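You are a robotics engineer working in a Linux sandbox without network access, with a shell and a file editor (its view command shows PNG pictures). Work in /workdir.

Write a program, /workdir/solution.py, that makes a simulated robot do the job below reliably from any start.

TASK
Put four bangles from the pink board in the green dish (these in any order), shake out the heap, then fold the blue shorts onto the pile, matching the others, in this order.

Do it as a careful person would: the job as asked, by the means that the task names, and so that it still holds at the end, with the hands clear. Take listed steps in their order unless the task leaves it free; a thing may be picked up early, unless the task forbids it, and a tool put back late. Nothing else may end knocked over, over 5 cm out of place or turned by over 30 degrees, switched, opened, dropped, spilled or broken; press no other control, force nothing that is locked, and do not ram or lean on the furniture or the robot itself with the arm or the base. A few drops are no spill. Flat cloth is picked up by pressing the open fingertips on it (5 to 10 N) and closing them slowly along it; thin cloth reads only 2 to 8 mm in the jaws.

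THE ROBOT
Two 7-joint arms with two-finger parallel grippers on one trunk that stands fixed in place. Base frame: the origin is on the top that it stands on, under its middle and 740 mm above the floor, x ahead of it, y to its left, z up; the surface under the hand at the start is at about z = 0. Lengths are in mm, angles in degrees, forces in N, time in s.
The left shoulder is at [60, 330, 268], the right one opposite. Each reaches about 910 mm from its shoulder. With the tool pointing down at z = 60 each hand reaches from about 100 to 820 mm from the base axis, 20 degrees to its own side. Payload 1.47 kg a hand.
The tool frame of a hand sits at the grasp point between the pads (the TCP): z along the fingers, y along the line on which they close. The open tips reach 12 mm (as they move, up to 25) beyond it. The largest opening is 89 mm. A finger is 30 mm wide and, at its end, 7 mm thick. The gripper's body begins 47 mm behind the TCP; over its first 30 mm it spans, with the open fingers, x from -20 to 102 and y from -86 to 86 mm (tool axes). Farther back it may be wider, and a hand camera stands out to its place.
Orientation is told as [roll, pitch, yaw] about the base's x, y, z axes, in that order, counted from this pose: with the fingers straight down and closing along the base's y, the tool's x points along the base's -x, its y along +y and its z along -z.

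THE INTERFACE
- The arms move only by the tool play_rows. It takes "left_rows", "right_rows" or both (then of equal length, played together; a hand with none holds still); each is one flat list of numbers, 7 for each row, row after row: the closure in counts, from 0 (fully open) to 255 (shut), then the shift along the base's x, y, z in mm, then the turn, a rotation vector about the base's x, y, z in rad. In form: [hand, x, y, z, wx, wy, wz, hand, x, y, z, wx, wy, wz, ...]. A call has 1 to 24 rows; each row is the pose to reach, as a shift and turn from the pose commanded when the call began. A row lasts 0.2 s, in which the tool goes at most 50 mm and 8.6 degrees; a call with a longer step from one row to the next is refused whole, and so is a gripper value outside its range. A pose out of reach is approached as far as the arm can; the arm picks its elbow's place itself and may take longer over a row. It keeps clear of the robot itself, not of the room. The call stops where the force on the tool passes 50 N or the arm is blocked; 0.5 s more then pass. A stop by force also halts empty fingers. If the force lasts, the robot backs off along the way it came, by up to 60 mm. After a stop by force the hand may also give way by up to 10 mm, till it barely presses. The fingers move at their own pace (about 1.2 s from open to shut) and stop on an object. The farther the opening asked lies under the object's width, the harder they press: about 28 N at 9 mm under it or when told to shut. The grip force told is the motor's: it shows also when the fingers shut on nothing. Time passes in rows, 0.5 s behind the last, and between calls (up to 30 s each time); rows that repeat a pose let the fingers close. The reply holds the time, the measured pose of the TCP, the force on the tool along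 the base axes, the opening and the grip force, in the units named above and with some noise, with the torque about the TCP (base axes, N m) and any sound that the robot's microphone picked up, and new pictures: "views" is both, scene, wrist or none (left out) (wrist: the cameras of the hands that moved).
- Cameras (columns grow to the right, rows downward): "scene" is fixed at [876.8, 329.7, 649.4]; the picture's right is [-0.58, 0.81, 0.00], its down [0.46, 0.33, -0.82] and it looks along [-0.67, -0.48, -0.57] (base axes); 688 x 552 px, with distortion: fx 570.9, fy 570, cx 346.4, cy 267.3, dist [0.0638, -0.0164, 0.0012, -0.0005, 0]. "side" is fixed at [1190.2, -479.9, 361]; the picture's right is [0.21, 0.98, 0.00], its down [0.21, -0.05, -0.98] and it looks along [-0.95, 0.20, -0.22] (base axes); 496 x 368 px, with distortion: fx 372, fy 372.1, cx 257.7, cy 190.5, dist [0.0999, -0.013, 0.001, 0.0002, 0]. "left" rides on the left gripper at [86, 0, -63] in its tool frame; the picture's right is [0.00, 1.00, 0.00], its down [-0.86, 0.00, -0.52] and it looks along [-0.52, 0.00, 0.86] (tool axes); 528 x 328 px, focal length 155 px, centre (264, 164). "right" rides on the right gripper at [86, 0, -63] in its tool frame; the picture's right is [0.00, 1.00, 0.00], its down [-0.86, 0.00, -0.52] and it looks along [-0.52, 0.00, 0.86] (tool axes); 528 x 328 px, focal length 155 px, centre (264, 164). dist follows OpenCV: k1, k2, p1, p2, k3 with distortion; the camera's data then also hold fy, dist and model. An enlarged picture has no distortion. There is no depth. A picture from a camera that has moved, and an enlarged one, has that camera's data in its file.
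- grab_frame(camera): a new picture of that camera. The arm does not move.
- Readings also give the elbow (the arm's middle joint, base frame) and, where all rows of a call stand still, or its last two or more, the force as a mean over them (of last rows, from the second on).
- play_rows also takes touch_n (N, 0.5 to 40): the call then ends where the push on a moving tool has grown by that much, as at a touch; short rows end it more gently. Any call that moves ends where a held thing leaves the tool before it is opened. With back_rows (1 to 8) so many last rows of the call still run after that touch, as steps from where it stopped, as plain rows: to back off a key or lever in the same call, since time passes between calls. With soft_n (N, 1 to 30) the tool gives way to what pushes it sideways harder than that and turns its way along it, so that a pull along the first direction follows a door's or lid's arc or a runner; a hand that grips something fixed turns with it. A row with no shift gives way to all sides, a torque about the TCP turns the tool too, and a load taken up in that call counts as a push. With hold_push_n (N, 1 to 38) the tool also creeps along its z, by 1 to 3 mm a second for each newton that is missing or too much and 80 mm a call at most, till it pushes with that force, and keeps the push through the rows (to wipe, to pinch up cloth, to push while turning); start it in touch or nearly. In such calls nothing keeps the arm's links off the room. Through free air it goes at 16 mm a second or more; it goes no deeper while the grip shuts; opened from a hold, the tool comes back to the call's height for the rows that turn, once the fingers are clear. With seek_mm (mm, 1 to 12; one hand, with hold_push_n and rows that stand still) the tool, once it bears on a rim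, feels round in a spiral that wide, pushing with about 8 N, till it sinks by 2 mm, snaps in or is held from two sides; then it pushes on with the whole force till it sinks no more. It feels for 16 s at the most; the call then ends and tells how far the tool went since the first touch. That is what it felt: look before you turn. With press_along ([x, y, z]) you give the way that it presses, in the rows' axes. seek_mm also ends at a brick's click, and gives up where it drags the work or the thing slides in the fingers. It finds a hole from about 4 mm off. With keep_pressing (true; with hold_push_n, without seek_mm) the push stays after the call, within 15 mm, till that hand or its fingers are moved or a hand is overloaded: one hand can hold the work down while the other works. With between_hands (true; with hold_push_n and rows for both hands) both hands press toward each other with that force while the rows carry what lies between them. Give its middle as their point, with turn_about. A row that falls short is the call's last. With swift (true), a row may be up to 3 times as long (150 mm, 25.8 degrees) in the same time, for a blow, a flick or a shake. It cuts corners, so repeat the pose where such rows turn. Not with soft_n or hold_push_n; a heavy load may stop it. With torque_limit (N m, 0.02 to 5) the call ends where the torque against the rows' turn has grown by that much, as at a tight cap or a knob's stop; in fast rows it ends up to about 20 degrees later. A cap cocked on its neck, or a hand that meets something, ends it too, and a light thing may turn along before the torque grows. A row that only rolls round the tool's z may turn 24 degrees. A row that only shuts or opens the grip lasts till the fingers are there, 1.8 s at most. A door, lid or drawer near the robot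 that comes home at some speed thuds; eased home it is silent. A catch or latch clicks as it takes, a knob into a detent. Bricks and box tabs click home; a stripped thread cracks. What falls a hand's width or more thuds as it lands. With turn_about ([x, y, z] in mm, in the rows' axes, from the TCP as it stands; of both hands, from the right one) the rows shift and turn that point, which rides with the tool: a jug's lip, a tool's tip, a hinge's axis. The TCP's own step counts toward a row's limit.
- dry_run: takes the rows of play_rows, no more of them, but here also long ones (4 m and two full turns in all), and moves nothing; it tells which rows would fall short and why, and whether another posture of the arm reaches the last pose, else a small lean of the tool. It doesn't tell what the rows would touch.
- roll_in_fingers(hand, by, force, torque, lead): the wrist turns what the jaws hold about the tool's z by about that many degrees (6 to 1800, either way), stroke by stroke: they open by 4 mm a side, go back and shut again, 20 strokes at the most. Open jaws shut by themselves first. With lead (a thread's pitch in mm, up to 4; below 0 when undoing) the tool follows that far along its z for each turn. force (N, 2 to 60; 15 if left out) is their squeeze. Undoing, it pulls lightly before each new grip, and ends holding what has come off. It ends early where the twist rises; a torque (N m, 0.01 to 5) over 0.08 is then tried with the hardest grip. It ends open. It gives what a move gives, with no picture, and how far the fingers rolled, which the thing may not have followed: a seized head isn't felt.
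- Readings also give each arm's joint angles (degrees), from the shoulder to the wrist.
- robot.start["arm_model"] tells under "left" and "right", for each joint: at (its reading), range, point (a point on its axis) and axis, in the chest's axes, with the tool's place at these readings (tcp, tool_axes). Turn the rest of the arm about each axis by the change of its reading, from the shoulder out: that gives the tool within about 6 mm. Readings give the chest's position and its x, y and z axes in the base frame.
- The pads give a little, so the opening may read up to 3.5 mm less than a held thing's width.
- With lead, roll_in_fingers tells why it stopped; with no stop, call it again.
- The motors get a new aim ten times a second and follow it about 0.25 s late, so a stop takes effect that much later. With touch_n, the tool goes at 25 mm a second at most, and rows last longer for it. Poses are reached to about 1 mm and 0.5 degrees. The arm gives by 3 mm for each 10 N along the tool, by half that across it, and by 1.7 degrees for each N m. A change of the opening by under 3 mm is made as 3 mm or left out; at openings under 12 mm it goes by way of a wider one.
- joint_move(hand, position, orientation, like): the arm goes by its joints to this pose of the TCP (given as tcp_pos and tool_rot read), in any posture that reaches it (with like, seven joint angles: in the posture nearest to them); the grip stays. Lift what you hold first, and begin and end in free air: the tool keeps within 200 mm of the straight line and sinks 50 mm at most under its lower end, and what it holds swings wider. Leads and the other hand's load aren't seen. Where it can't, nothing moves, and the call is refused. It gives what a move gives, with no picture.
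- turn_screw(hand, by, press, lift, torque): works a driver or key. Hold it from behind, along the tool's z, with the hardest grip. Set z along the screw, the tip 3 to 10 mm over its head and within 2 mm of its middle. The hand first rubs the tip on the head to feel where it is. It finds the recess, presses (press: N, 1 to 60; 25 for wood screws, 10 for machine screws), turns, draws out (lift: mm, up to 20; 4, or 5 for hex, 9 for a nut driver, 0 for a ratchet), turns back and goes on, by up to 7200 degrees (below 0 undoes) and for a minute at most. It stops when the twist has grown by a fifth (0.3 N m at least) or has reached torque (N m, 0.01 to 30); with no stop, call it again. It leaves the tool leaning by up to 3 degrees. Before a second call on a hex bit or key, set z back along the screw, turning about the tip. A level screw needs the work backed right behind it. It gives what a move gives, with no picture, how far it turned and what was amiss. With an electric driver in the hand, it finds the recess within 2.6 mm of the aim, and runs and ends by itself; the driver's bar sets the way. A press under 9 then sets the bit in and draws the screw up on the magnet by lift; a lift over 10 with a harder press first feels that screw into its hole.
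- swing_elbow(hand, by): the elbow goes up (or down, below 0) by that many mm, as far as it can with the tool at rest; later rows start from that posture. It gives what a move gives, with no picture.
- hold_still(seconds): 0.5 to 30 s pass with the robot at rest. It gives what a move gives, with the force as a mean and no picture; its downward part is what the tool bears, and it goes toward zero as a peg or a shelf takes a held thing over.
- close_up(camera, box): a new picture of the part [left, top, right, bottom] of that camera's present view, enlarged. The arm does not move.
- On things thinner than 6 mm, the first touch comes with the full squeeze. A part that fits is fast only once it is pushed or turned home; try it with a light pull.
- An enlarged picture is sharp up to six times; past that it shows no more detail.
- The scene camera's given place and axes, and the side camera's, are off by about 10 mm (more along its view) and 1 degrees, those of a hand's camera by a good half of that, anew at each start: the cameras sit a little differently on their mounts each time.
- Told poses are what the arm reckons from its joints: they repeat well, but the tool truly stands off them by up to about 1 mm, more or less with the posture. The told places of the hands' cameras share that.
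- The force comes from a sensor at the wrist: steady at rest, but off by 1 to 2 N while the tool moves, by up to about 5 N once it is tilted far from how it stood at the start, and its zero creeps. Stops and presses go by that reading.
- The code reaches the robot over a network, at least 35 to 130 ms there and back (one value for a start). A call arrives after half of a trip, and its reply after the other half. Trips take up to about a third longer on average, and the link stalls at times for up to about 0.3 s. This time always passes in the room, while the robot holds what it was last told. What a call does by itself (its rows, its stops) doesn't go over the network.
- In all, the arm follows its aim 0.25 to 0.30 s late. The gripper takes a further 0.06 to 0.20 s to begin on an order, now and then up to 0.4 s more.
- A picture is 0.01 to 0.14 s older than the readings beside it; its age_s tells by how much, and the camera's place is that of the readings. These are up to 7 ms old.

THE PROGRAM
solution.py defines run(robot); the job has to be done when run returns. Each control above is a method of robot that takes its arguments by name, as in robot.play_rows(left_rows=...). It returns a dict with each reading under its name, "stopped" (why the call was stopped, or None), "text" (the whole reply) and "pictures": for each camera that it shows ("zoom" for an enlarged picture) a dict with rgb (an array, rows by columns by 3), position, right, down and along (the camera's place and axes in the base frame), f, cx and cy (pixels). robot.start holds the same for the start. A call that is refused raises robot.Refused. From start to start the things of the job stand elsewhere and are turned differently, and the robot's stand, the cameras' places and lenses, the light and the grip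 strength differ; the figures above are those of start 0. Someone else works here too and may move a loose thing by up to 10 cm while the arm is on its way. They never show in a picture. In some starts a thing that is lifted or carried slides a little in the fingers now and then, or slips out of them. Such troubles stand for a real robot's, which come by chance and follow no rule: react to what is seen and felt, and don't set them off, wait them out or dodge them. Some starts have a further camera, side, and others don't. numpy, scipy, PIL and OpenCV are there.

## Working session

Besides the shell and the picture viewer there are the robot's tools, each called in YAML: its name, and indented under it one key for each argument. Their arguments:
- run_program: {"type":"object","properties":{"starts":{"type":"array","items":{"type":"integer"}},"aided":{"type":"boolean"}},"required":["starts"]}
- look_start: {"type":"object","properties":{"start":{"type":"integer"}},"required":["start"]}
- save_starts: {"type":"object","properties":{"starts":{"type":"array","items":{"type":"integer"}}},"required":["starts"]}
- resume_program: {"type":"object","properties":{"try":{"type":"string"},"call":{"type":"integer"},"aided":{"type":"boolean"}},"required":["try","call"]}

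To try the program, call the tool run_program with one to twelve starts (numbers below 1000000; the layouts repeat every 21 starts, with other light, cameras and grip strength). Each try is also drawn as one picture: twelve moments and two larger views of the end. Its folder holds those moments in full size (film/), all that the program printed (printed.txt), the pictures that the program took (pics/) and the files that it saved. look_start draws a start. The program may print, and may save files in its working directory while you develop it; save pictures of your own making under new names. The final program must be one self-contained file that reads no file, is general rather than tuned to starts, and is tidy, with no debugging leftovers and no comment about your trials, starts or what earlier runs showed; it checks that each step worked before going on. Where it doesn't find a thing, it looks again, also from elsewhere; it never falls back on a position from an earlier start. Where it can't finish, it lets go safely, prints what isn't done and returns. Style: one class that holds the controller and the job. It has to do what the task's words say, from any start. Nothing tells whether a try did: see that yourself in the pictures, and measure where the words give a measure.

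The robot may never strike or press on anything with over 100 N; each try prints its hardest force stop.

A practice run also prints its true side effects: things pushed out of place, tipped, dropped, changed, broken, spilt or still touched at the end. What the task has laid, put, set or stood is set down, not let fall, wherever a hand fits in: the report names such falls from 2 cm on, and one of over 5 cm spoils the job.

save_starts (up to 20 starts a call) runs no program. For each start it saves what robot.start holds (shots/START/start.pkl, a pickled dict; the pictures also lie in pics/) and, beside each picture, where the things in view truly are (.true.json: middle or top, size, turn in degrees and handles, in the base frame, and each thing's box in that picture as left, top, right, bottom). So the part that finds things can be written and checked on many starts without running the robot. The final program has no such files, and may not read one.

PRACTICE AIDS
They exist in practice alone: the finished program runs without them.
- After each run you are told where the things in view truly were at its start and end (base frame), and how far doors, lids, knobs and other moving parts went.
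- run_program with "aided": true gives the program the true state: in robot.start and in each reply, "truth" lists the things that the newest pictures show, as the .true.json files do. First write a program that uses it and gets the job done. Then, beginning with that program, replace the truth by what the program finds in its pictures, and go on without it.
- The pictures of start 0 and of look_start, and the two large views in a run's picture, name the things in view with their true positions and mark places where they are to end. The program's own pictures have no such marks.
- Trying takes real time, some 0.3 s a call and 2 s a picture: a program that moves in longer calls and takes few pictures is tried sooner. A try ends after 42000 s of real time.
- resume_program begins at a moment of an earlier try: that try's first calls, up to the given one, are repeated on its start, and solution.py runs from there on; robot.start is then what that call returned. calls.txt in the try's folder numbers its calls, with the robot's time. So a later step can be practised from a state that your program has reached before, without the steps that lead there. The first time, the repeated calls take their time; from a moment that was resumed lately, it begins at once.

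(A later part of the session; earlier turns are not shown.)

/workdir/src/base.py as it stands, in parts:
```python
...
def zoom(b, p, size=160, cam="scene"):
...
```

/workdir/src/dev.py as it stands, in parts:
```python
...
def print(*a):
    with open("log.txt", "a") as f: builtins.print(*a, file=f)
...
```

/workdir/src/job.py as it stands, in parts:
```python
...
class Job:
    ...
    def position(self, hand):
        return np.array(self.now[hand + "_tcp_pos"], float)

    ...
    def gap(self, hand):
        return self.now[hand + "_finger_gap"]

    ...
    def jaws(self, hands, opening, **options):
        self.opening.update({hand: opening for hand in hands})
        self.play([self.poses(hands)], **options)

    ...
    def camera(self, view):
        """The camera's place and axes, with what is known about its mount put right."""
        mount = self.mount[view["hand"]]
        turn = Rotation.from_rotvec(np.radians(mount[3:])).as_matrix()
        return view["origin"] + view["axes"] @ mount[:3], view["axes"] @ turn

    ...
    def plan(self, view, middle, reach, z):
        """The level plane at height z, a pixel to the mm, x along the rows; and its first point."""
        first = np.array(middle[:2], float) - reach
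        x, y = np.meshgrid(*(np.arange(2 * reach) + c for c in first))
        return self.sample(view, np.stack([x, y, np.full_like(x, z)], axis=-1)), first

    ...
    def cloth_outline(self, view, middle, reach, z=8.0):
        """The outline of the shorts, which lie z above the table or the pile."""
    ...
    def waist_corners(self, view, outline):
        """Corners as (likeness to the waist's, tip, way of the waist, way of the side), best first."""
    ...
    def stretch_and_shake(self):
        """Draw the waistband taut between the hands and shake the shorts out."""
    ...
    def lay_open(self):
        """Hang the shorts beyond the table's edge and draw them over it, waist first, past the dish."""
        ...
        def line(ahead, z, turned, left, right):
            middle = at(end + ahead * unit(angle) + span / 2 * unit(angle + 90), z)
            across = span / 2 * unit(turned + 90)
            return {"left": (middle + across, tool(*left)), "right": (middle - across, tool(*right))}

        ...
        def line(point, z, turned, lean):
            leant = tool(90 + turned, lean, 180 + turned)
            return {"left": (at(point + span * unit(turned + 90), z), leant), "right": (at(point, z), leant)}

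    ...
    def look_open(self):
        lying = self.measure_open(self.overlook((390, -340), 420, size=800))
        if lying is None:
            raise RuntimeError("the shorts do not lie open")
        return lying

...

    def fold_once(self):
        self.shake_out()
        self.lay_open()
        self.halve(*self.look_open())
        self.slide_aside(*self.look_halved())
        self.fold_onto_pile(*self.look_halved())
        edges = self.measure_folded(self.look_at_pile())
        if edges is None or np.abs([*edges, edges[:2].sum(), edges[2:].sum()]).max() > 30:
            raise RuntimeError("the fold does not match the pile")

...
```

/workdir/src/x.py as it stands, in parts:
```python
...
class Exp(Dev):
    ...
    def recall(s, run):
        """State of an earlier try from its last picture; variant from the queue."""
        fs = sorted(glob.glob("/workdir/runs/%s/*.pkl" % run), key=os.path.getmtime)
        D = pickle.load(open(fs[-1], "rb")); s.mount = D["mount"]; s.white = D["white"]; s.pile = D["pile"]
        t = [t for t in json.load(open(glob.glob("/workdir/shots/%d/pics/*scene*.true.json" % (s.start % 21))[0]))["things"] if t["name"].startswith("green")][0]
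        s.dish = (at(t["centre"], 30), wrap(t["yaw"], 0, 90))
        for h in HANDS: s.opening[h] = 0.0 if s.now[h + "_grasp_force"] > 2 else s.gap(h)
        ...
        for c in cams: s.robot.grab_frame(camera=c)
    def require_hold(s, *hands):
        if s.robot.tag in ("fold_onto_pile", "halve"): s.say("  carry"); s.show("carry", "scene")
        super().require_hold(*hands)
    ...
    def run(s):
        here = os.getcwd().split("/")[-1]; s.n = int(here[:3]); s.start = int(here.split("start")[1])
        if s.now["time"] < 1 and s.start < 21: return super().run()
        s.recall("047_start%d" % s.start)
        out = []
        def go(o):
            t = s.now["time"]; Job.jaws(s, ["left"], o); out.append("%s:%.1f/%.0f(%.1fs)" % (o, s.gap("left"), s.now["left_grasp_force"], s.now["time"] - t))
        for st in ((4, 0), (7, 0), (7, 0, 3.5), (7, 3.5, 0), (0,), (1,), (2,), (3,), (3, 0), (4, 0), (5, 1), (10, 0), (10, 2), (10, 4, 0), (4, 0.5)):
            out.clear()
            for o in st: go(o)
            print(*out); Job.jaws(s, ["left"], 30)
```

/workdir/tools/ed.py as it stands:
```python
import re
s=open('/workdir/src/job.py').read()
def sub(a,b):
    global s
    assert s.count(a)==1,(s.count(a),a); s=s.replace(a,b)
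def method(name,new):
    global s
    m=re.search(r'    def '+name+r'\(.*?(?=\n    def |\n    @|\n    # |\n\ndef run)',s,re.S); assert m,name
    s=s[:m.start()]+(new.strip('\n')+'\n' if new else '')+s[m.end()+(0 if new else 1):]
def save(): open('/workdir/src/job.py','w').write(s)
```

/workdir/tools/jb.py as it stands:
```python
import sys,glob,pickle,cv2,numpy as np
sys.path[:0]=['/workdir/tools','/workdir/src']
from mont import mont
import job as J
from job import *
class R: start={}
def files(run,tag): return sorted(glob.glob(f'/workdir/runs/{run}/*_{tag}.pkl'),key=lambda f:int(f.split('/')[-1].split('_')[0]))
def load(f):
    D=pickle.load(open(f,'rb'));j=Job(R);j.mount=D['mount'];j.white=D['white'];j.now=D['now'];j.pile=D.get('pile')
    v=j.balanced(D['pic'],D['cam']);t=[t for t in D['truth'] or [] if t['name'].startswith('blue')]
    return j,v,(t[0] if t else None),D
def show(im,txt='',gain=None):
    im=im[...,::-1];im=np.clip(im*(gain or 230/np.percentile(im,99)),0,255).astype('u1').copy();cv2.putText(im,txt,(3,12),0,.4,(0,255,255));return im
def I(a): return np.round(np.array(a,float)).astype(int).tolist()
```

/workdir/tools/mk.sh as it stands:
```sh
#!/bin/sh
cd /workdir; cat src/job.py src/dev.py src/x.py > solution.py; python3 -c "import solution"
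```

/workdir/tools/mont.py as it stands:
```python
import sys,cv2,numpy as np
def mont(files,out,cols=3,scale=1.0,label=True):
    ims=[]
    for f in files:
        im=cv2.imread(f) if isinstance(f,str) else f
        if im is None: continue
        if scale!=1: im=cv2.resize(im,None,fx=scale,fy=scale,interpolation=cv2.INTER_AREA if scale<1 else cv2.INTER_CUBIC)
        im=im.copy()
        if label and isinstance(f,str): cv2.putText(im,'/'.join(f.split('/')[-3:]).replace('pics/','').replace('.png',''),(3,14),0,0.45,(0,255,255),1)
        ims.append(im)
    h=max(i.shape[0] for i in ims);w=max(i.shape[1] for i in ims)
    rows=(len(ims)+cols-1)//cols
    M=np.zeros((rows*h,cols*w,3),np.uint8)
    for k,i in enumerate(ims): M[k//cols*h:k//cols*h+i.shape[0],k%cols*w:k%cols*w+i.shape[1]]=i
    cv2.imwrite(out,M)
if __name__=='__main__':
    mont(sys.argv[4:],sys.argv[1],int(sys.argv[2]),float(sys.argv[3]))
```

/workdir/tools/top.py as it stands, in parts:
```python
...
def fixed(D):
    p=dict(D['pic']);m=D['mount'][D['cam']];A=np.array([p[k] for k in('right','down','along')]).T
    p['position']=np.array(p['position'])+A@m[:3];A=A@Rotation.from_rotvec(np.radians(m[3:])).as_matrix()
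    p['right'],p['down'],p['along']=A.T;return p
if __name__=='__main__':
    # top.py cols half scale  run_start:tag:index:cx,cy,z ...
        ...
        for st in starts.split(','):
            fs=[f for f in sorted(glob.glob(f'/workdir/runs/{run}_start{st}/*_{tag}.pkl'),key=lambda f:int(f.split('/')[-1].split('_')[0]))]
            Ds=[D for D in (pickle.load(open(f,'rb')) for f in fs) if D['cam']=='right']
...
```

```bash
cd /workdir && python3 - <<'E'
import sys;sys.path[:0]=['tools']
from ed import *
method("shut",'''
    def shut(self, hands, **options):
        """Close the jaws on cloth, and afresh where they stall before the grip is firm."""
        slack = list(hands)
        for attempt in range(7):
            if attempt:
                self.jaws(slack, max(self.gap(hand) for hand in slack) + 7)
            for opening in (4.0, 0.0):
                self.jaws(slack, opening, **options)
            slack = [hand for hand in slack if self.now[hand + "_grasp_force"] < 14]
            if not slack:
                return
''')
save()
E
cat > tmp/t4.py <<'E'
import sys;sys.path[:0]=['/workdir/tools']
from jb import *
ims=[]
for run in ('047_start4','047_start13','047_start0','042_start14'):
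    fs=sorted(glob.glob(f'/workdir/runs/{run}/*.pkl'),key=lambda f:int(f.split('/')[-1].split('_')[0]))
    L=[(f,pickle.load(open(f,'rb'))) for f in fs if 'fold_on' in f or 'halve' in f]
    sc=[D for f,D in L if D['cam']=='scene']
    rt=[f for f,D in L if D['cam']=='right']
    for f in (rt[1],rt[-3],rt[-1]):
        j,v,t,D=load(f);W=np.array(t['own_corners'][2],float);im,first=j.plan(v,W+[40,0,0],110,W[2]-10);im=show(im)
        ims.append(cv2.resize(np.ascontiguousarray(im.transpose(1,0,2)[::-1,::-1]),(300,300)))
    D=sc[-1];p=D['pic'];t=[t for t in D['truth'] if t['name'].startswith('blue')][0]
    A=np.array([p[k] for k in('right','down','along')]);q=A@(np.array(t['centre'])-p['position']);c=(q[:2]/q[2]*p['f']+[p['cx'],p['cy']]).astype(int)
    im=p['rgb'][max(c[1]-110,0):c[1]+110,max(c[0]-150,0):c[0]+150,::-1];ims.append(cv2.resize(im,(420,300),interpolation=cv2.INTER_CUBIC))
rows=[np.hstack(ims[k:k+4]) for k in range(0,len(ims),4)];cv2.imwrite('tmp/a.png',np.vstack(rows))
E
python3 tmp/t4.py
```

```text
(no output)
```

View /workdir/tmp/a.png

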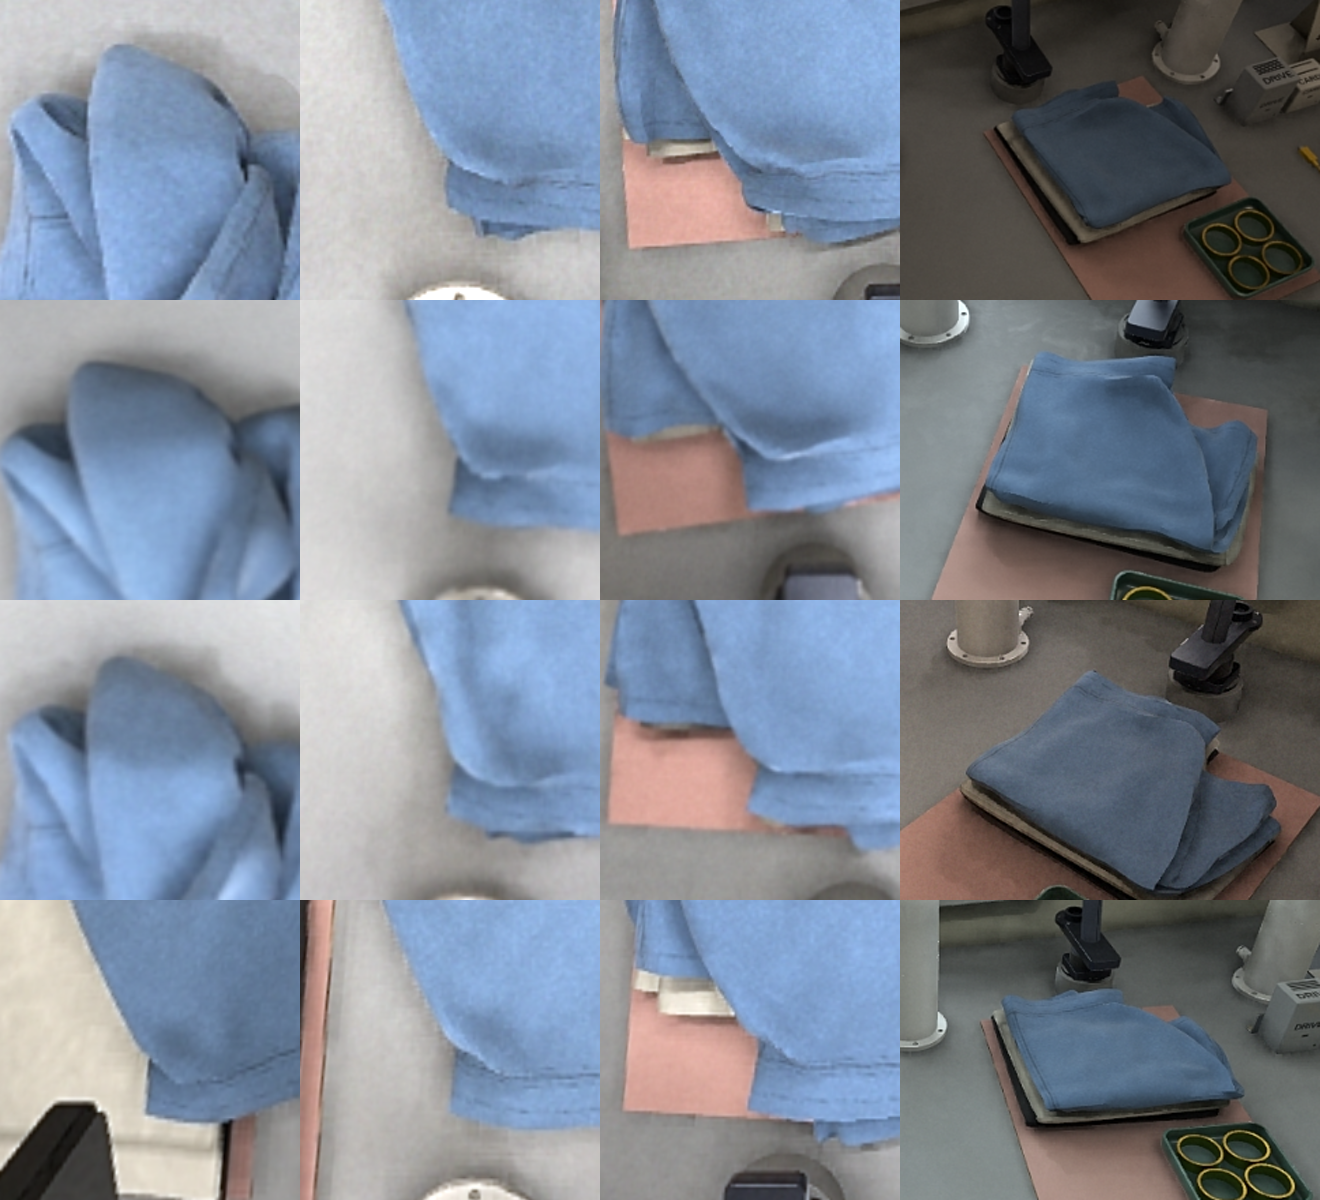

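```bash
cd /workdir && cat > tmp/t5.py <<'E'
import sys,re,glob,numpy as np
for run in sys.argv[1:]:
  for d in sorted(glob.glob(f'/workdir/runs/{run}*'),key=lambda d:int(d.split('start')[1])):
    out=[]
    for l in open(d+'/log.txt'):
        m=re.match(r'\s+(\w+) own (\[\[.*?\]\]) neck (\[.*?\]) open \S+ top (\d+)',l)
        if m and m[1] in('halved','carry','end'):
            o=np.array(eval(m[2]));out.append((m[1],(o[3]-o[2]).tolist(),int(o[2][2]),int(m[4])))
    if out and out[-1][0]=='end':
        k=[i for i,o in enumerate(out) if o[0]=='halved']
        print(d.split('/')[-1].replace('start',''),*['%s %s z%d'%(o[0][0],str(o[1]).replace(' ',''),o[2]) for o in out[k[0] if k else 0:]],'top',out[-1][3])
E
python3 tmp/t5.py 041 042 047; sed -n 200,208p runs/047_start13/calls.txt
```

```text
041_2 h [-4,3,-32] z82 h [-2,1,-31] z46 c [62,-23,-17] z101 c [63,-17,-23] z111 e [-9,-7,-33] z85 top 85
042_2 h [-7,-29,-41] z64 h [-6,-32,-17] z34 c [43,-57,-19] z90 c [47,-55,-21] z97 e [-12,-50,-36] z72 top 83
042_3 h [-14,-25,-10] z40 h [-14,-25,-11] z40 c [28,-34,-16] z96 c [39,-35,-24] z113 e [-7,-24,-2] z74 top 88
042_8 h [-26,-35,-18] z33 h [-25,-33,-19] z34 c [40,-63,-41] z109 c [64,-61,-39] z114 e [-24,-60,-22] z73 top 81
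042_11 h [-10,-19,-29] z45 h [-13,-16,-27] z44 c [48,-39,-29] z98 c [58,-33,-29] z101 e [-17,-30,-32] z78 top 80
042_12 h [-19,-21,-32] z46 h [-23,-20,-25] z38 c [45,-36,-33] z100 c [55,-37,-33] z108 e [-25,-29,-28] z77 top 84
042_14 h [-10,-40,-13] z25 h [-8,-39,-9] z21 c [44,-61,-22] z95 c [50,-66,-22] z105 e [-22,-56,-15] z64 top 79
042_18 h [-16,-39,-32] z47 h [-10,-45,-8] z22 c [37,-70,-20] z93 c [48,-72,-20] z97 e [-16,-64,-5] z58 top 78
047_0 h [-24,-40,-19] z32 h [-24,-35,-20] z33 c [49,-53,-29] z112 c [48,-59,-36] z125 e [6,-80,-26] z73 top 90
047_1 h [-19,-11,-5] z23 h [-20,-10,-8] z26 c [21,-9,-22] z113 c [15,-8,-28] z127 e [-20,-7,-15] z74 top 90
047_4 h [-29,-29,-14] z37 h [-29,-21,-17] z40 c [42,-34,-48] z124 c [47,-38,-55] z134 e [-33,-26,-62] z111 top 111
047_6 h [-28,-24,-15] z35 h [-31,-15,-21] z42 c [47,-31,-38] z121 c [50,-28,-43] z132 e [-36,-21,-45] z92 top 92
047_12 h [-26,-19,-48] z63 h [-28,-26,-31] z45 c [37,-55,-22] z108 c [43,-57,-28] z119 e [2,-75,-31] z83 top 93
047_13 h [-10,-25,-19] z30 h [-10,-21,-20] z32 c [58,-31,-20] z115 c [70,-25,-31] z131 e [4,-34,-58] z108 top 108
200 287.6 s play_rows
201 288.4 s play_rows
202 291.4 s play_rows
203 291.4 s grab_frame
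204 293.8 s play_rows
205 296.5 s play_rows
206 296.6 s grab_frame
207 300.8 s play_rows
208 303.2 s play_rows
```

```bash
cd /workdir && cat > tools/sc.py <<'E'
import sys;sys.path[:0]=['/workdir/tools']
from jb import *
# sc.py cols size run_start:i,j ... : crops of the scene pictures around the shorts
ims=[];cols,size=int(sys.argv[1]),int(sys.argv[2])
for a in sys.argv[3:]:
    R,_,sel=a.partition(':')
    fs=sorted(glob.glob('/workdir/runs/%s/*.pkl'%R.replace('_','_start')),key=lambda f:int(f.split('/')[-1].split('_')[0]))
    sc=[D for D in (pickle.load(open(f,'rb')) for f in fs) if D['cam'] in('scene','side')]
    for D in ([sc[int(k)] for k in sel.split(',')] if sel else sc):
        p=D['pic'];t=[t for t in D['truth'] if t['name'].startswith('blue')][0]
        A=np.array([p[k] for k in('right','down','along')]);q=A@(np.array(t['centre'])-p['position']);c=q[:2]/q[2]*p['f']+[p['cx'],p['cy']];h=int(p['f']*260/q[2])
        im=cv2.getRectSubPix(p['rgb'],(2*h,2*h),tuple(c.astype(float)));ims.append(show(cv2.resize(im,(size,size),interpolation=cv2.INTER_CUBIC).astype(float),R))
mont(ims,'/workdir/tmp/a.png',cols)
E
python3 tools/sc.py 4 340 047_13:-3,-2 047_4:-3,-2 047_0:-3,-2 047_12:-3,-2; grep -A1 "  carry #" runs/047_start13/log.txt | tail -2 | sed -E 's/q\[[^]]*\]//g'
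```

```text
  carry #205 t=296 | l p[126, 87, 340] f[2, -7, -1] g9.2/22  | r p[145, -101, 341] f[-1, 8, -2] g9.9/28 
   carry own [[80, 129, 165], [141, 130, 168], [42, 50, 131], [112, 25, 100]] neck [75, -105, 115] open 0.12 top 356.0 box [[142, -133, 342], [136, 139, 277], [68, 122, 165], [60, -103, 121]]
```

View /workdir/tmp/a.png

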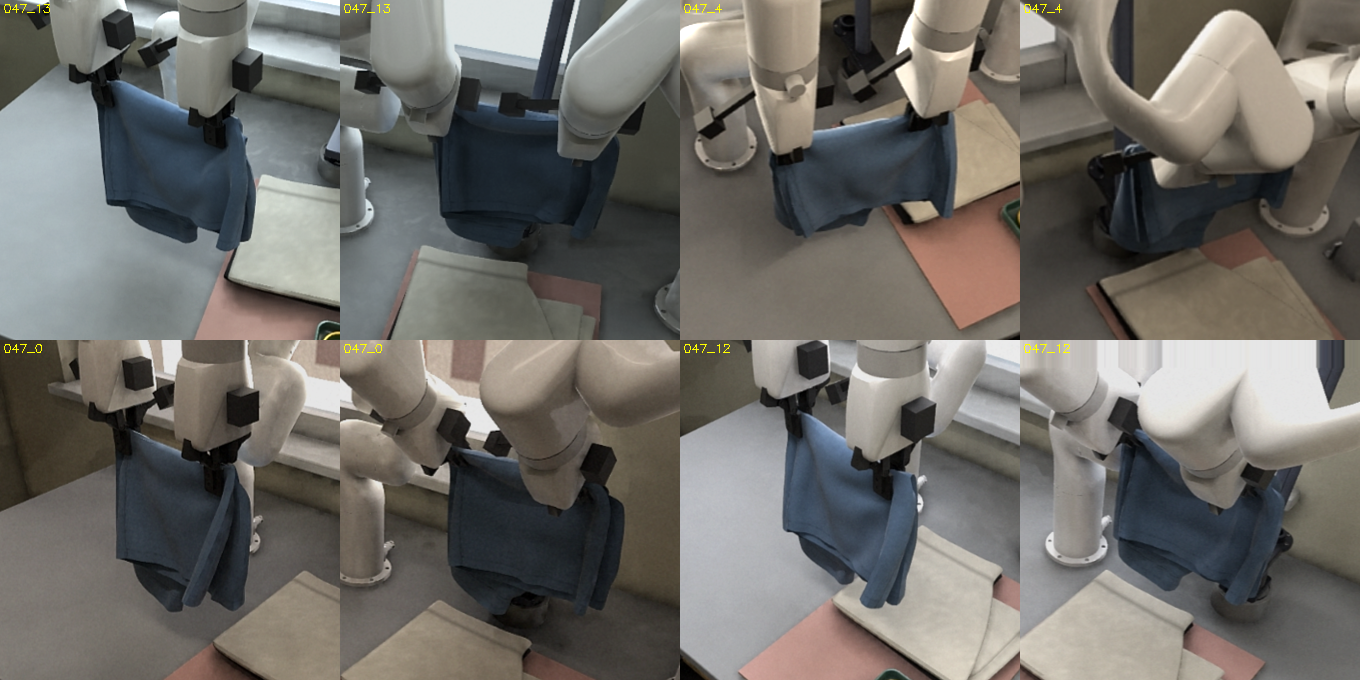

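```bash
cd /workdir && cat > tmp/t4.py <<'E'
import sys;sys.path[:0]=['/workdir/tools']
from jb import *
ims=[]
for run in ('047_start4','047_start13','047_start0','047_start1','042_start14','042_start11','042_start3','042_start18'):
    fs=[f for f in files(run,'fold_once')]
    L=[load(f) for f in fs];L=[l for l in L if l[3]['cam']=='right' and abs(l[1]['origin'][0]-408)<40 and abs(l[1]['origin'][1]+340)<12]
    j,v,t,D=L[1];W=np.array(t['own_corners'][2],float);im,first=j.plan(v,W+[90,0,0],130,W[2]-10);im=show(im)
    im=cv2.resize(np.ascontiguousarray(im.transpose(1,0,2)[::-1,::-1]),(350,350),interpolation=cv2.INTER_CUBIC);cv2.putText(im,run+' z%d top%d'%(W[2],t['top_z']),(3,14),0,.5,(0,0,255));ims.append(im)
mont(ims,'/workdir/tmp/a.png',4)
E
python3 tmp/t4.py
```

```text
(no output)
```

View /workdir/tmp/a.png

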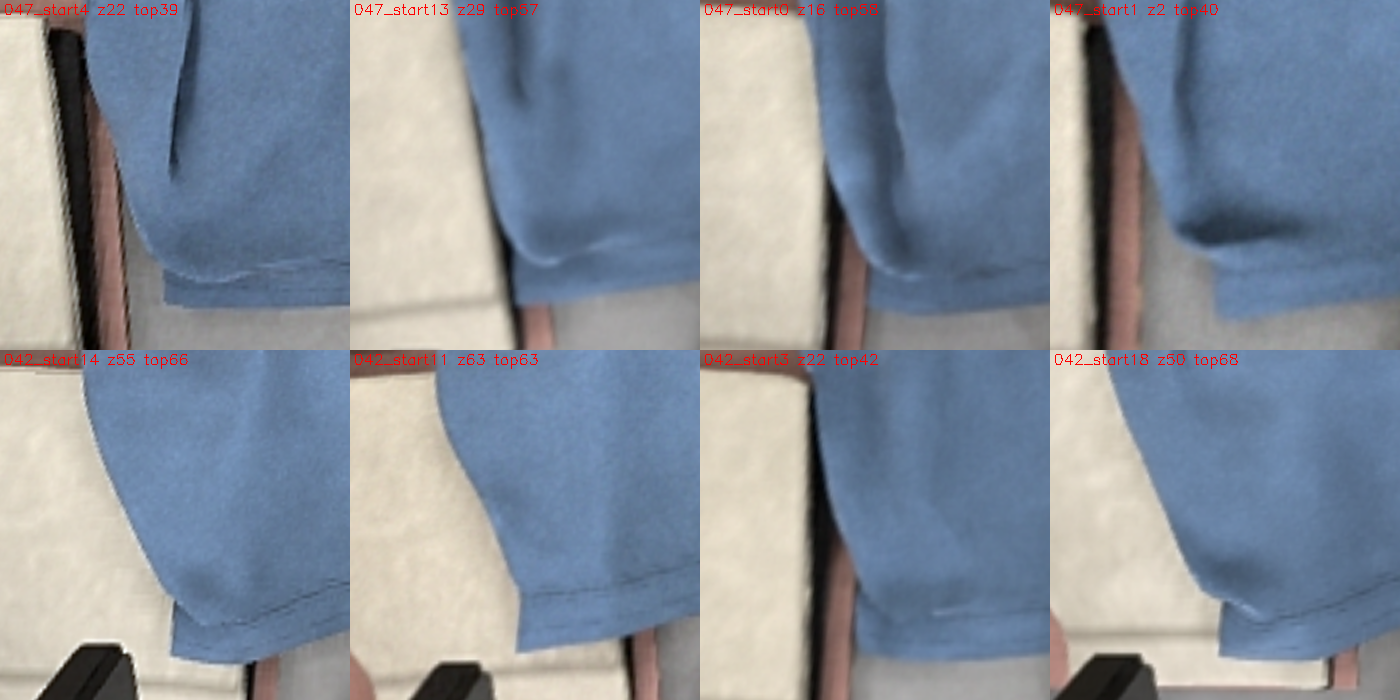

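```bash
cd /workdir && python3 - <<'E'
s=open('src/x0.py').read()
s=s.replace('''    def require_hold(s''','''    def zoom(s, p, size=260, cam="scene"):
        if not hasattr(s, "fixed"): s.fixed = {}
        c = s.fixed.get(cam) or s.fixed.setdefault(cam, s.robot.grab_frame(camera=cam)["pictures"][cam])
        q = np.array([c[k] for k in ("right", "down", "along")]) @ (np.array(p, float) - c["position"]); m = q[:2] / q[2] * c["f"] + [c["cx"], c["cy"]]; h = c["f"] * size / 2 / q[2]
        H, W = c["rgb"].shape[:2]; m = np.clip(m, 20, [W - 20, H - 20])
        old, s.robot.tag = s.robot.tag, "zoom"; s.robot.close_up(camera=cam, box=I([*np.maximum(m - h, 0), *np.minimum(m + h, [W, H])])); s.robot.tag = old
    def require_hold(s''')
open('src/x0.py','w').write(s)
open('src/x.py','w').write(s+'''        s.recall("047_start%d" % s.start)
        here = lambda: s.zoom(s.position("left") - [0, 20, 50])
        here()
        hold, jaws = s.require_hold, s.jaws
        def h2(*a):
            if s.robot.tag == "lay_open": here()
            hold(*a)
        s.require_hold = h2
        s.stretch_and_shake(); here()
        s.lay_open(); s.zoom((190, -140, 20)); s.look_open()
''')
E
cat > tools/zm.py <<'E'
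import sys;sys.path[:0]=['/workdir/tools']
from jb import *
ims=[];cols,size=int(sys.argv[1]),int(sys.argv[2])
for R in sys.argv[3:]:
    for f in files(R.replace('_','_start'),'zoom'):
        im=pickle.load(open(f,'rb'))['pic']['rgb'];k=size/max(im.shape[:2]);im=cv2.resize(im,None,fx=k,fy=k,interpolation=cv2.INTER_AREA)
        b=np.zeros((size,size,3));b[:im.shape[0],:im.shape[1]]=im[:size,:size];ims.append(show(b,R))
mont(ims,'/workdir/tmp/a.png',cols)
E
sh tools/mk.sh
```

```text
(no output)
```

resume_program:
  try: "047_start13"
  call: 137
  aided: true

```text
start 13: the program ran to its end; ended at 193 s after 19 calls; force stops 0; side effects: none; picture: runs/049_start13/film.png
truly, at the start (base frame, mm): bangle middle [427.0, 5.0, 15.0], turned -83.0 degrees; keep dish top [458.0, 147.0, 10.0], turned 97.0 degrees; bangle middle [528.0, -69.0, 15.0], turned -83.0 degrees; bangle middle [482.0, -272.0, 9.0], turned -159.0 degrees; bangle middle [531.0, 19.0, 15.0], turned 166.0 degrees; blue denim shorts middle [137.0, -642.0, 33.0], its own corners (two of the hem, then the upper outer ends) [[80.0, -719.0, 1.0], [190.0, -677.0, 1.0], [182.0, -611.0, 3.0], [3.0, -608.0, 6.0]], the middle of its top edge [153.0, -539.0, 1.0], 24% lying open; green dish middle [458.0, 147.0, 19.0], turned 97.0 degrees; pink board middle [318.0, 39.0, 3.0], turned 97.0 degrees; folded cream shorts middle [232.0, 36.0, 34.0], turned 98.0 degrees; folded black shorts middle [240.0, 38.0, 15.0], turned 96.0 degrees
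truly, at the end (base frame, mm): bangle middle [486.0, 183.0, 19.0], turned -128.0 degrees; keep dish top [458.0, 147.0, 10.0], turned 97.0 degrees; bangle middle [424.0, 175.0, 19.0], turned 168.0 degrees; bangle middle [432.0, 114.0, 19.0], turned -87.0 degrees; bangle middle [494.0, 121.0, 19.0], turned -153.0 degrees; blue denim shorts middle [380.0, -309.0, 7.0], its own corners (two of the hem, then the upper outer ends) [[629.0, -531.0, 23.0], [586.0, -54.0, 20.0], [148.0, -141.0, 29.0], [168.0, -494.0, 8.0]], the middle of its top edge [159.0, -314.0, 2.0], 86% lying open; green dish middle [458.0, 147.0, 19.0], turned 97.0 degrees; folded cream shorts middle [232.0, 36.0, 34.0], turned 98.0 degrees; pink board middle [318.0, 39.0, 3.0], turned 97.0 degrees; folded black shorts middle [240.0, 38.0, 15.0], turned 96.0 degrees; yellow small plug middle [341.0, 395.0, 6.0], turned 90.0 degrees; yellow lead middle [459.0, 425.0, 2.0]; yellow wide plug middle [340.0, 455.0, 6.0], turned 90.0 degrees
truly, parts that move: pink mailer front wall turns from 90 (shut) to 0 (open) degrees: 0 at the start, 0 to 0 on the way, 0 at the end; pink mailer left front ear turns from 90 (shut) to 0 (open) degrees: -0 at the start, -0 to -0 on the way, -0 at the end; pink mailer right front ear turns from 90 (shut) to 0 (open) degrees: -0 at the start, -0 to -0 on the way, -0 at the end; pink mailer left outer wall turns from 90 (shut) to 0 (open) degrees: 0 at the start, 0 to 0 on the way, 0 at the end; pink mailer right outer wall turns from 90 (shut) to 0 (open) degrees: 0 at the start, 0 to 0 on the way, 0 at the end
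```

```bash
cd /workdir && cat runs/049_start13/log.txt | sed -E 's/q\[[^]]*\]//g' | cut -c1-170; python3 tools/zm.py 5 300 049_13
```

```text
stretch_and_shake #6 t=176 | l p[420, -281, 529] f[0, -5, -2] g6.4/28  | r p[420, -612, 531] f[0, 5, -1] g6.4/22 
  opening #11 t=184 | l p[200, -161, 86] f[1, -3, -1] g5.5/28  | r p[186, -489, 42] f[1, 3, 0] g6.4/23 
  joint_move left [92, -11, -20, 136, -8, 36, -12] -> [35, -25, -1, 132, 0, 72, 5] None
lay_open #15 t=191 | l p[350, 130, 279] f[0, 0, 0] g88.8/0  | r p[237, -509, 192] f[0, 0, 0] g49.7/0 
  open ([162, -328, 0], 7, [[197, 201], [289, 245]])
   flat own [[629, -531, 23], [586, -54, 20], [148, -141, 29], [168, -494, 8]] neck [159, -314, 2] open 0.86 top 57.0 box [[636, -536, 11], [586, -39, 20], [148, -141, 29
```

View /workdir/tmp/a.png

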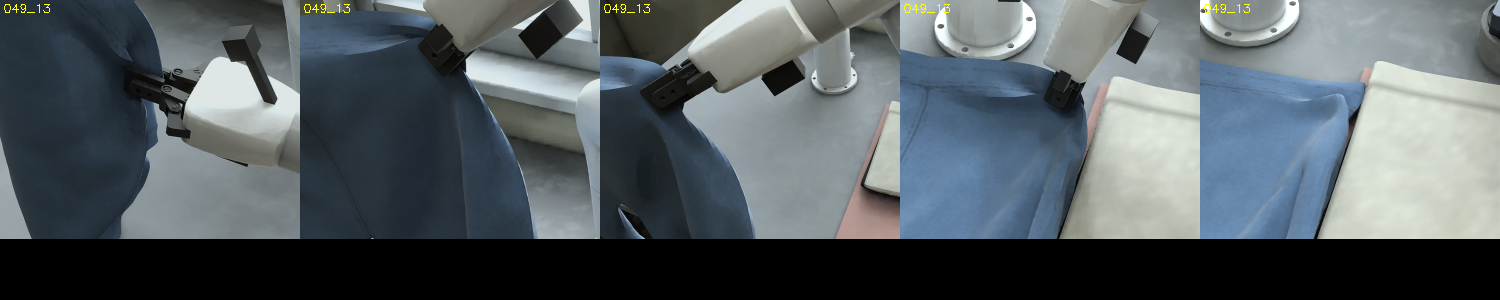

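```bash
cd /workdir; grep -h -E "ERR|STOP|END" runs/047_start{23,24,26,28,29,30}/log.txt | cut -c1-120; cat > tools/ts.py <<'E'
import sys;sys.path[:0]=['/workdir/tools']
from jb import *
def states(run,starts,tag='toss'):
    for st in starts:
        fs=files(f'{run}_start{st}',tag);L=[load(f) for f in fs]
        for k,l in enumerate(L):
            if l[1]['focal']>160: yield st,k,l
if __name__=='__main__':
    ims=[]
    for st,k,(j,v,t,D) in states(sys.argv[1],sys.argv[2:]):
        if k<3: continue
        o=j.cloth_outline(v,(270,-540),420);mid=(o.min(0)+o.max(0))/2;im,first=j.plan(v,mid,300,8);im=show(im)
        for n,c in enumerate(t['own_corners']):
            c=np.array(c,float);org=j.camera(v)[0];c=org+(c-org)*(org[2]-8)/(org[2]-c[2])
            cv2.circle(im,tuple(I(c[:2]-first)),9,(0,255,0) if n<2 else (0,0,255),2)
        W=j.waist_corners(v,o)
        for s,tip,al,dn in W:
            if s>0.6: cv2.line(im,tuple(I(tip[:2]-first)),tuple(I((tip+60*al)[:2]-first)),(0,255,255),3)
        im=cv2.resize(np.ascontiguousarray(im.transpose(1,0,2)[::-1,::-1]),(300,300),interpolation=cv2.INTER_AREA)
        cv2.putText(im,'%s:%d '%(st,k)+' '.join('%.1f'%w[0] for w in W[:2]),(3,14),0,.5,(0,0,255));ims.append(im)
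    mont(ims,'/workdir/tmp/a.png',5)
E
python3 tools/ts.py 047 23 24 26 28 29 30
```

```text
  STOP stopped in row 8 (right hand): the held thing left the tool; the commanded pose is now the measured one
ERR stopped in row 8 (right hand): the held thing left the tool; the commanded pose is now the measured one
  STOP stopped in row 15 (right hand): the held thing left the tool; the commanded pose is now the measured one
ERR stopped in row 15 (right hand): the held thing left the tool; the commanded pose is now the measured one
```

View /workdir/tmp/a.png

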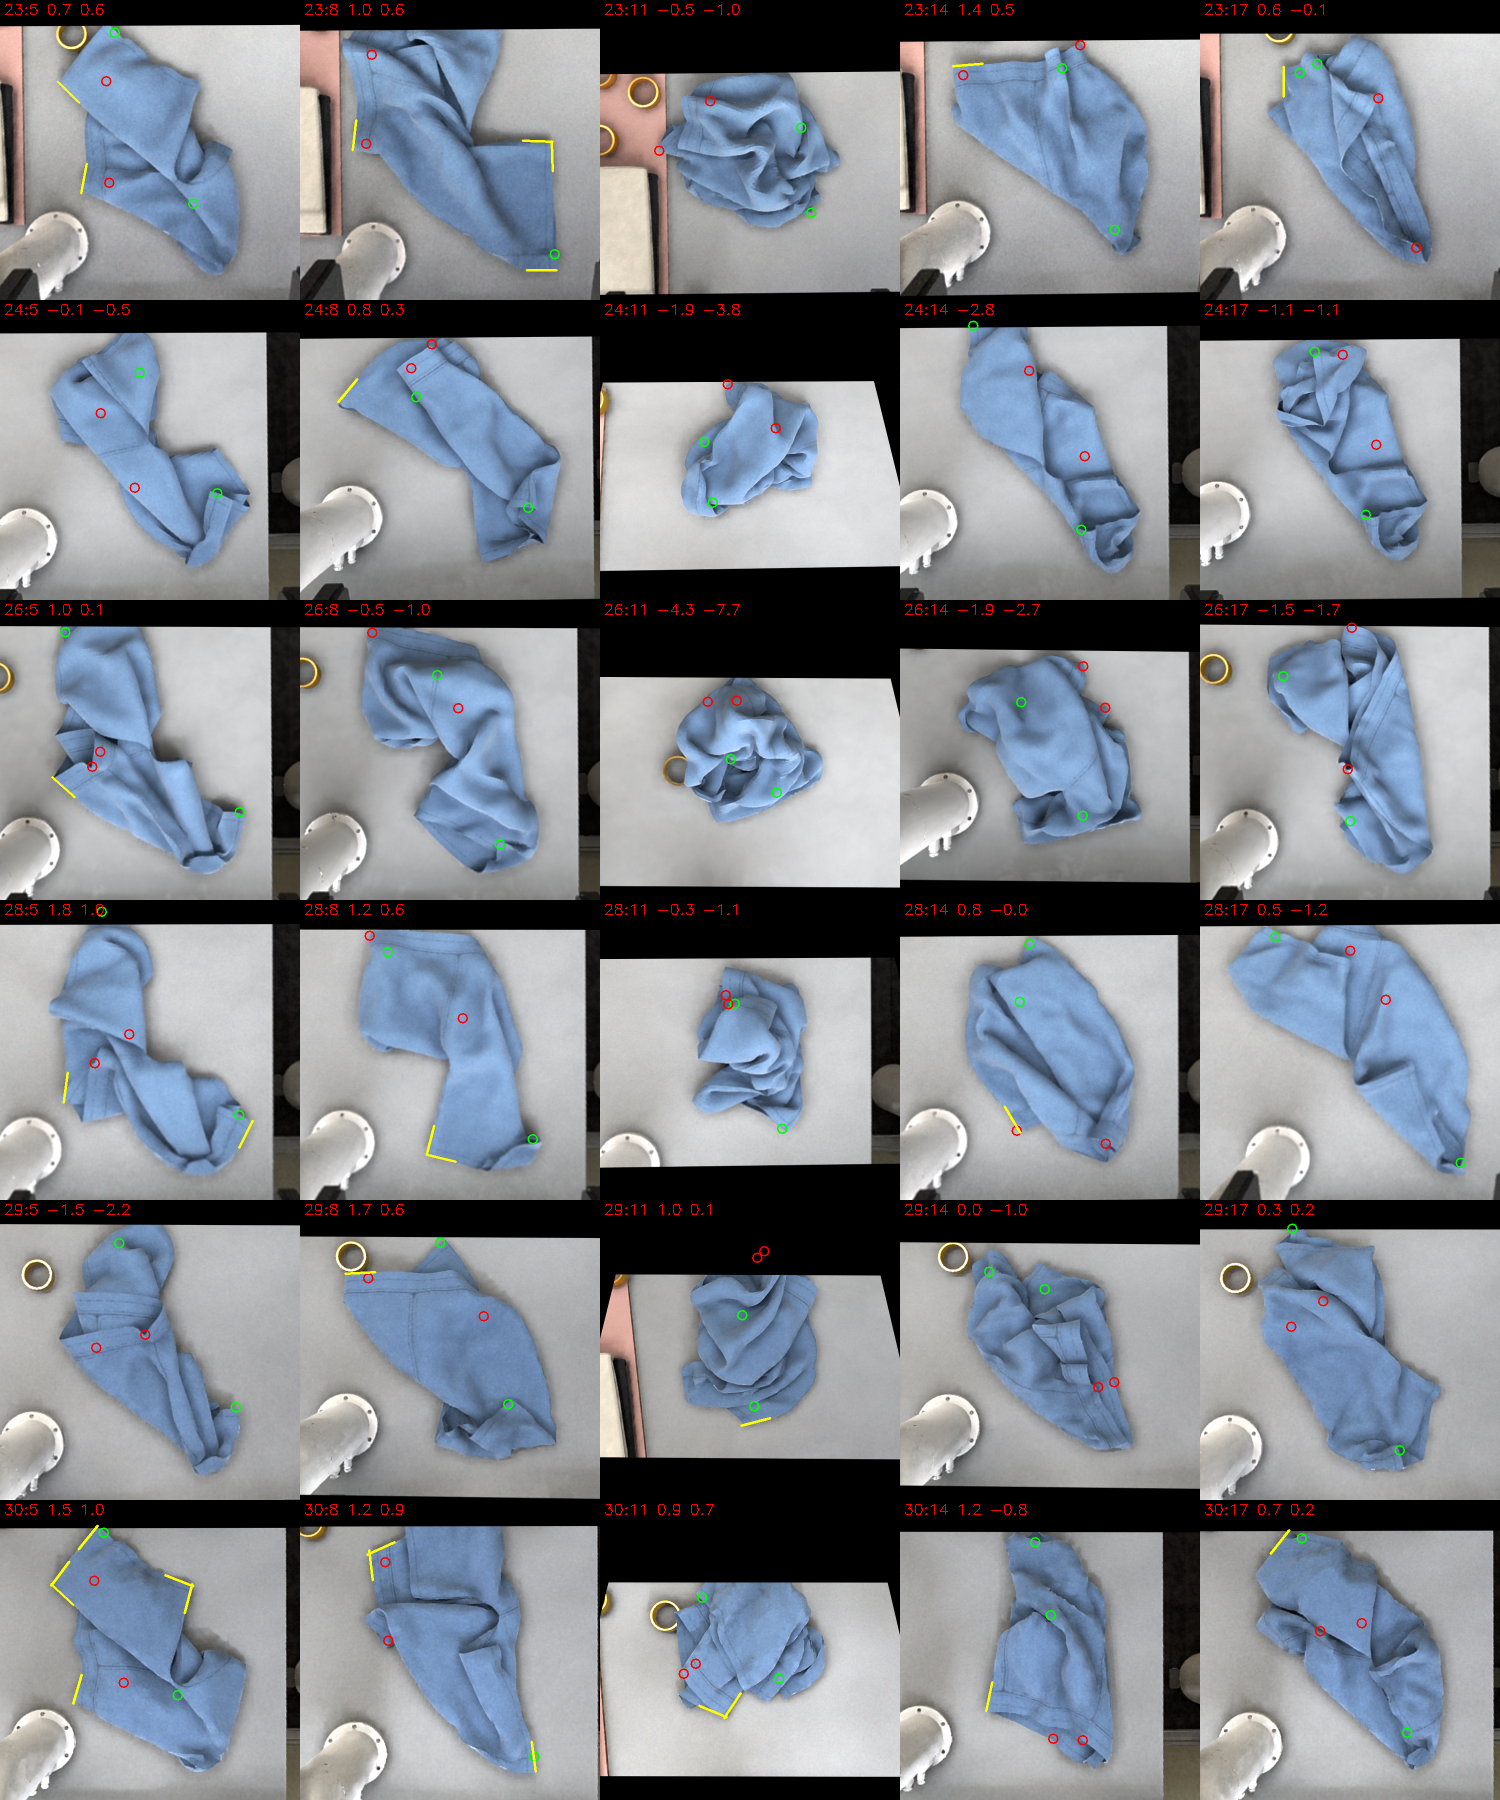

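```bash
cd /workdir && grep -B4 "STOP" runs/047_start{23,24,26,28,29,30}/log.txt | sed -E 's/q\[[^]]*\]//g; s/\| l p[^|]*//; s/runs.047_//' | cut -c1-130; grep -h "shut" runs/047_start{23,24,26,28,29,30}/log.txt | grep -o "g[0-9.]*/[0-9]*" | tr '\n' ' '; echo; grep -l -E "with a bangle" runs/0[2-4]*/log.txt; grep -h -B8 "with a bangle" runs/047_start6/log.txt | head -3;  sed -n 80,88p runs/047_start6/calls.txt
```

```text
start24/log.txt-  corners [(-0.66, [4, -38], 138), (-2.77, [-26, -36], -59)]
start24/log.txt-  joint_move right [-73, -40, -7, 117, 9, 99, -77] -> [-23, -17, 5, 136, 1, 61, 29] None
start24/log.txt-  shut #105 t=189 | r p[420, -448, 28] f[-2, 0, 7] g8.0/6 
start24/log.txt-pick_anywhere #105 t=189 | r p[420, -448, 28] f[-2, 0, 7] g8.0/6 
start24/log.txt:  STOP stopped in row 8 (right hand): the held thing left the tool; the commanded pose is now the measured one
--
start28/log.txt-  corners [(1.19, [-274, 72], -104), (0.61, [-274, 72], -14)]
start28/log.txt-  joint_move right [-72, -42, -1, 119, 13, 98, -70] -> [-12, -12, 1, 131, 0, 61, 30] None
start28/log.txt-  shut #67 t=115 | r p[455, -411, 31] f[0, -1, 7] g8.8/7 
start28/log.txt-pick_anywhere #67 t=115 | r p[455, -411, 31] f[0, -1, 7] g8.8/7 
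start28/log.txt:  STOP stopped in row 15 (right hand): the held thing left the tool; the commanded pose is now the measured one
g2.1/10 g6.1/20 g7.6/11 g0.0/16 g3.1/28 g6.1/7 g3.6/28 g7.7/24 g6.7/24 g5.1/7 g8.0/26 g8.0/6 g12.1/19 g8.5/6 g7.9/26 g4.9/28 g2.9/27 g7.6/24 g7.6/9 g8.8/7 g6.8/23 g4.0/9 g8.8/22 g7.6/24 g8.8/8 g8.0/24 g8.4/8 g0.0/23 g2.0/20 g3.6/28 g6.8/8 g7.6/27 g9.2/24 g6.8/6 
runs/047_start6/log.txt
   jaws (0.0,) at [455, 11, 37] 30.1
   jaws (20.0,) at [466, 184, 41] 7.6
  dish [0, 0] stored [[31, 36], [-35, 31]]
80 96.1 s play_rows
81 96.2 s grab_frame
82 97.2 s play_rows
83 97.3 s grab_frame
84 98.8 s play_rows
85 98.9 s grab_frame
86 100.3 s play_rows
87 100.7 s play_rows
88 102.2 s play_rows
```

```bash
cd /workdir && cat > tmp/t6.py <<'E'
import sys;sys.path[:0]=['/workdir/tools']
from jb import *
for run in ('034','042','047'):
  for d in sorted(glob.glob(f'/workdir/runs/{run}_start*'),key=lambda d:int(d.split('start')[1])):
    out=[]
    for f in files(d.split('/')[-1],'set_bangle'):
        n=pickle.load(open(f,'rb'))['now'];out.append('%.1f/%.0f'%(n['right_finger_gap'],n['right_grasp_force']))
    if out and (run=='047' or any(float(o.split('/')[1])<15 for o in out)): print(d.split('/')[-1],*out)
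fs=sorted(glob.glob('/workdir/runs/047_start6/*.pkl'),key=lambda f:int(f.split('/')[-1].split('_')[0]))
ims=[]
for f in fs:
    D=pickle.load(open(f,'rb'))
    if 94<D['now']['time']<122: print(f.split('/')[-1],D['now']['time'],I(D['now']['right_tcp_pos']),D['now']['right_finger_gap'],D['now']['right_grasp_force'],[I(t['centre']) for t in D['truth'] if t['name']=='bangle'][-1:]);ims.append(show(cv2.resize(D['pic']['rgb'],(480,300)).astype(float),f.split('/')[-1]))
mont(ims[:3]+ims[-4:-1],'/workdir/tmp/a.png',3)
E
python3 tmp/t6.py
```

```text
047_start0 8.5/28 8.5/28 8.5/28 8.5/28 7.6/28 7.6/28 8.5/28 8.5/28
047_start1 8.5/28 8.5/28 8.1/28 8.1/28 8.1/28 8.1/28 7.8/28 7.8/28
047_start4 8.0/28 8.0/28 8.4/28 8.4/28 7.7/28 7.7/28 8.0/28 8.0/28
047_start6 8.5/28 8.5/28 7.6/28 7.6/28 8.5/28 8.5/28 7.6/28 7.6/28 7.6/28
047_start12 8.0/28 8.0/28 8.4/28 8.4/28 8.0/28 8.0/28 8.4/27 8.4/28
047_start13 8.5/28 8.5/28 8.5/28 8.5/28 7.6/28 7.6/28 7.6/28 7.6/28
23_set_bangle.pkl 96.1 [467, 156, 80] 7.6 27.7 [[450, 138, 52]]
24_set_bangle.pkl 97.2 [456, 154, 80] 7.6 28.0 [[440, 136, 53]]
25_set_bangle.pkl 98.8 [456, 155, 211] 7.6 27.9 [[440, 137, 183]]
26_survey.pkl 106.2 [361, -236, 300] 88.7 0.0 [[431, 141, 31]]
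27_survey.pkl 110.3 [302, 20, 380] 88.7 0.0 [[431, 141, 31]]
28_survey.pkl 113.0 [469, -117, 220] 88.7 0.1 [[431, 141, 31]]
29_survey.pkl 116.5 [434, 113, 170] 88.7 0.0 [[431, 141, 31]]
30_survey.pkl 116.5 [434, 113, 170] 88.7 0.0 [[431, 141, 31]]
31_fold_once.pkl 121.1 [163, -640, 420] 88.7 0.1 [[431, 141, 31]]
```

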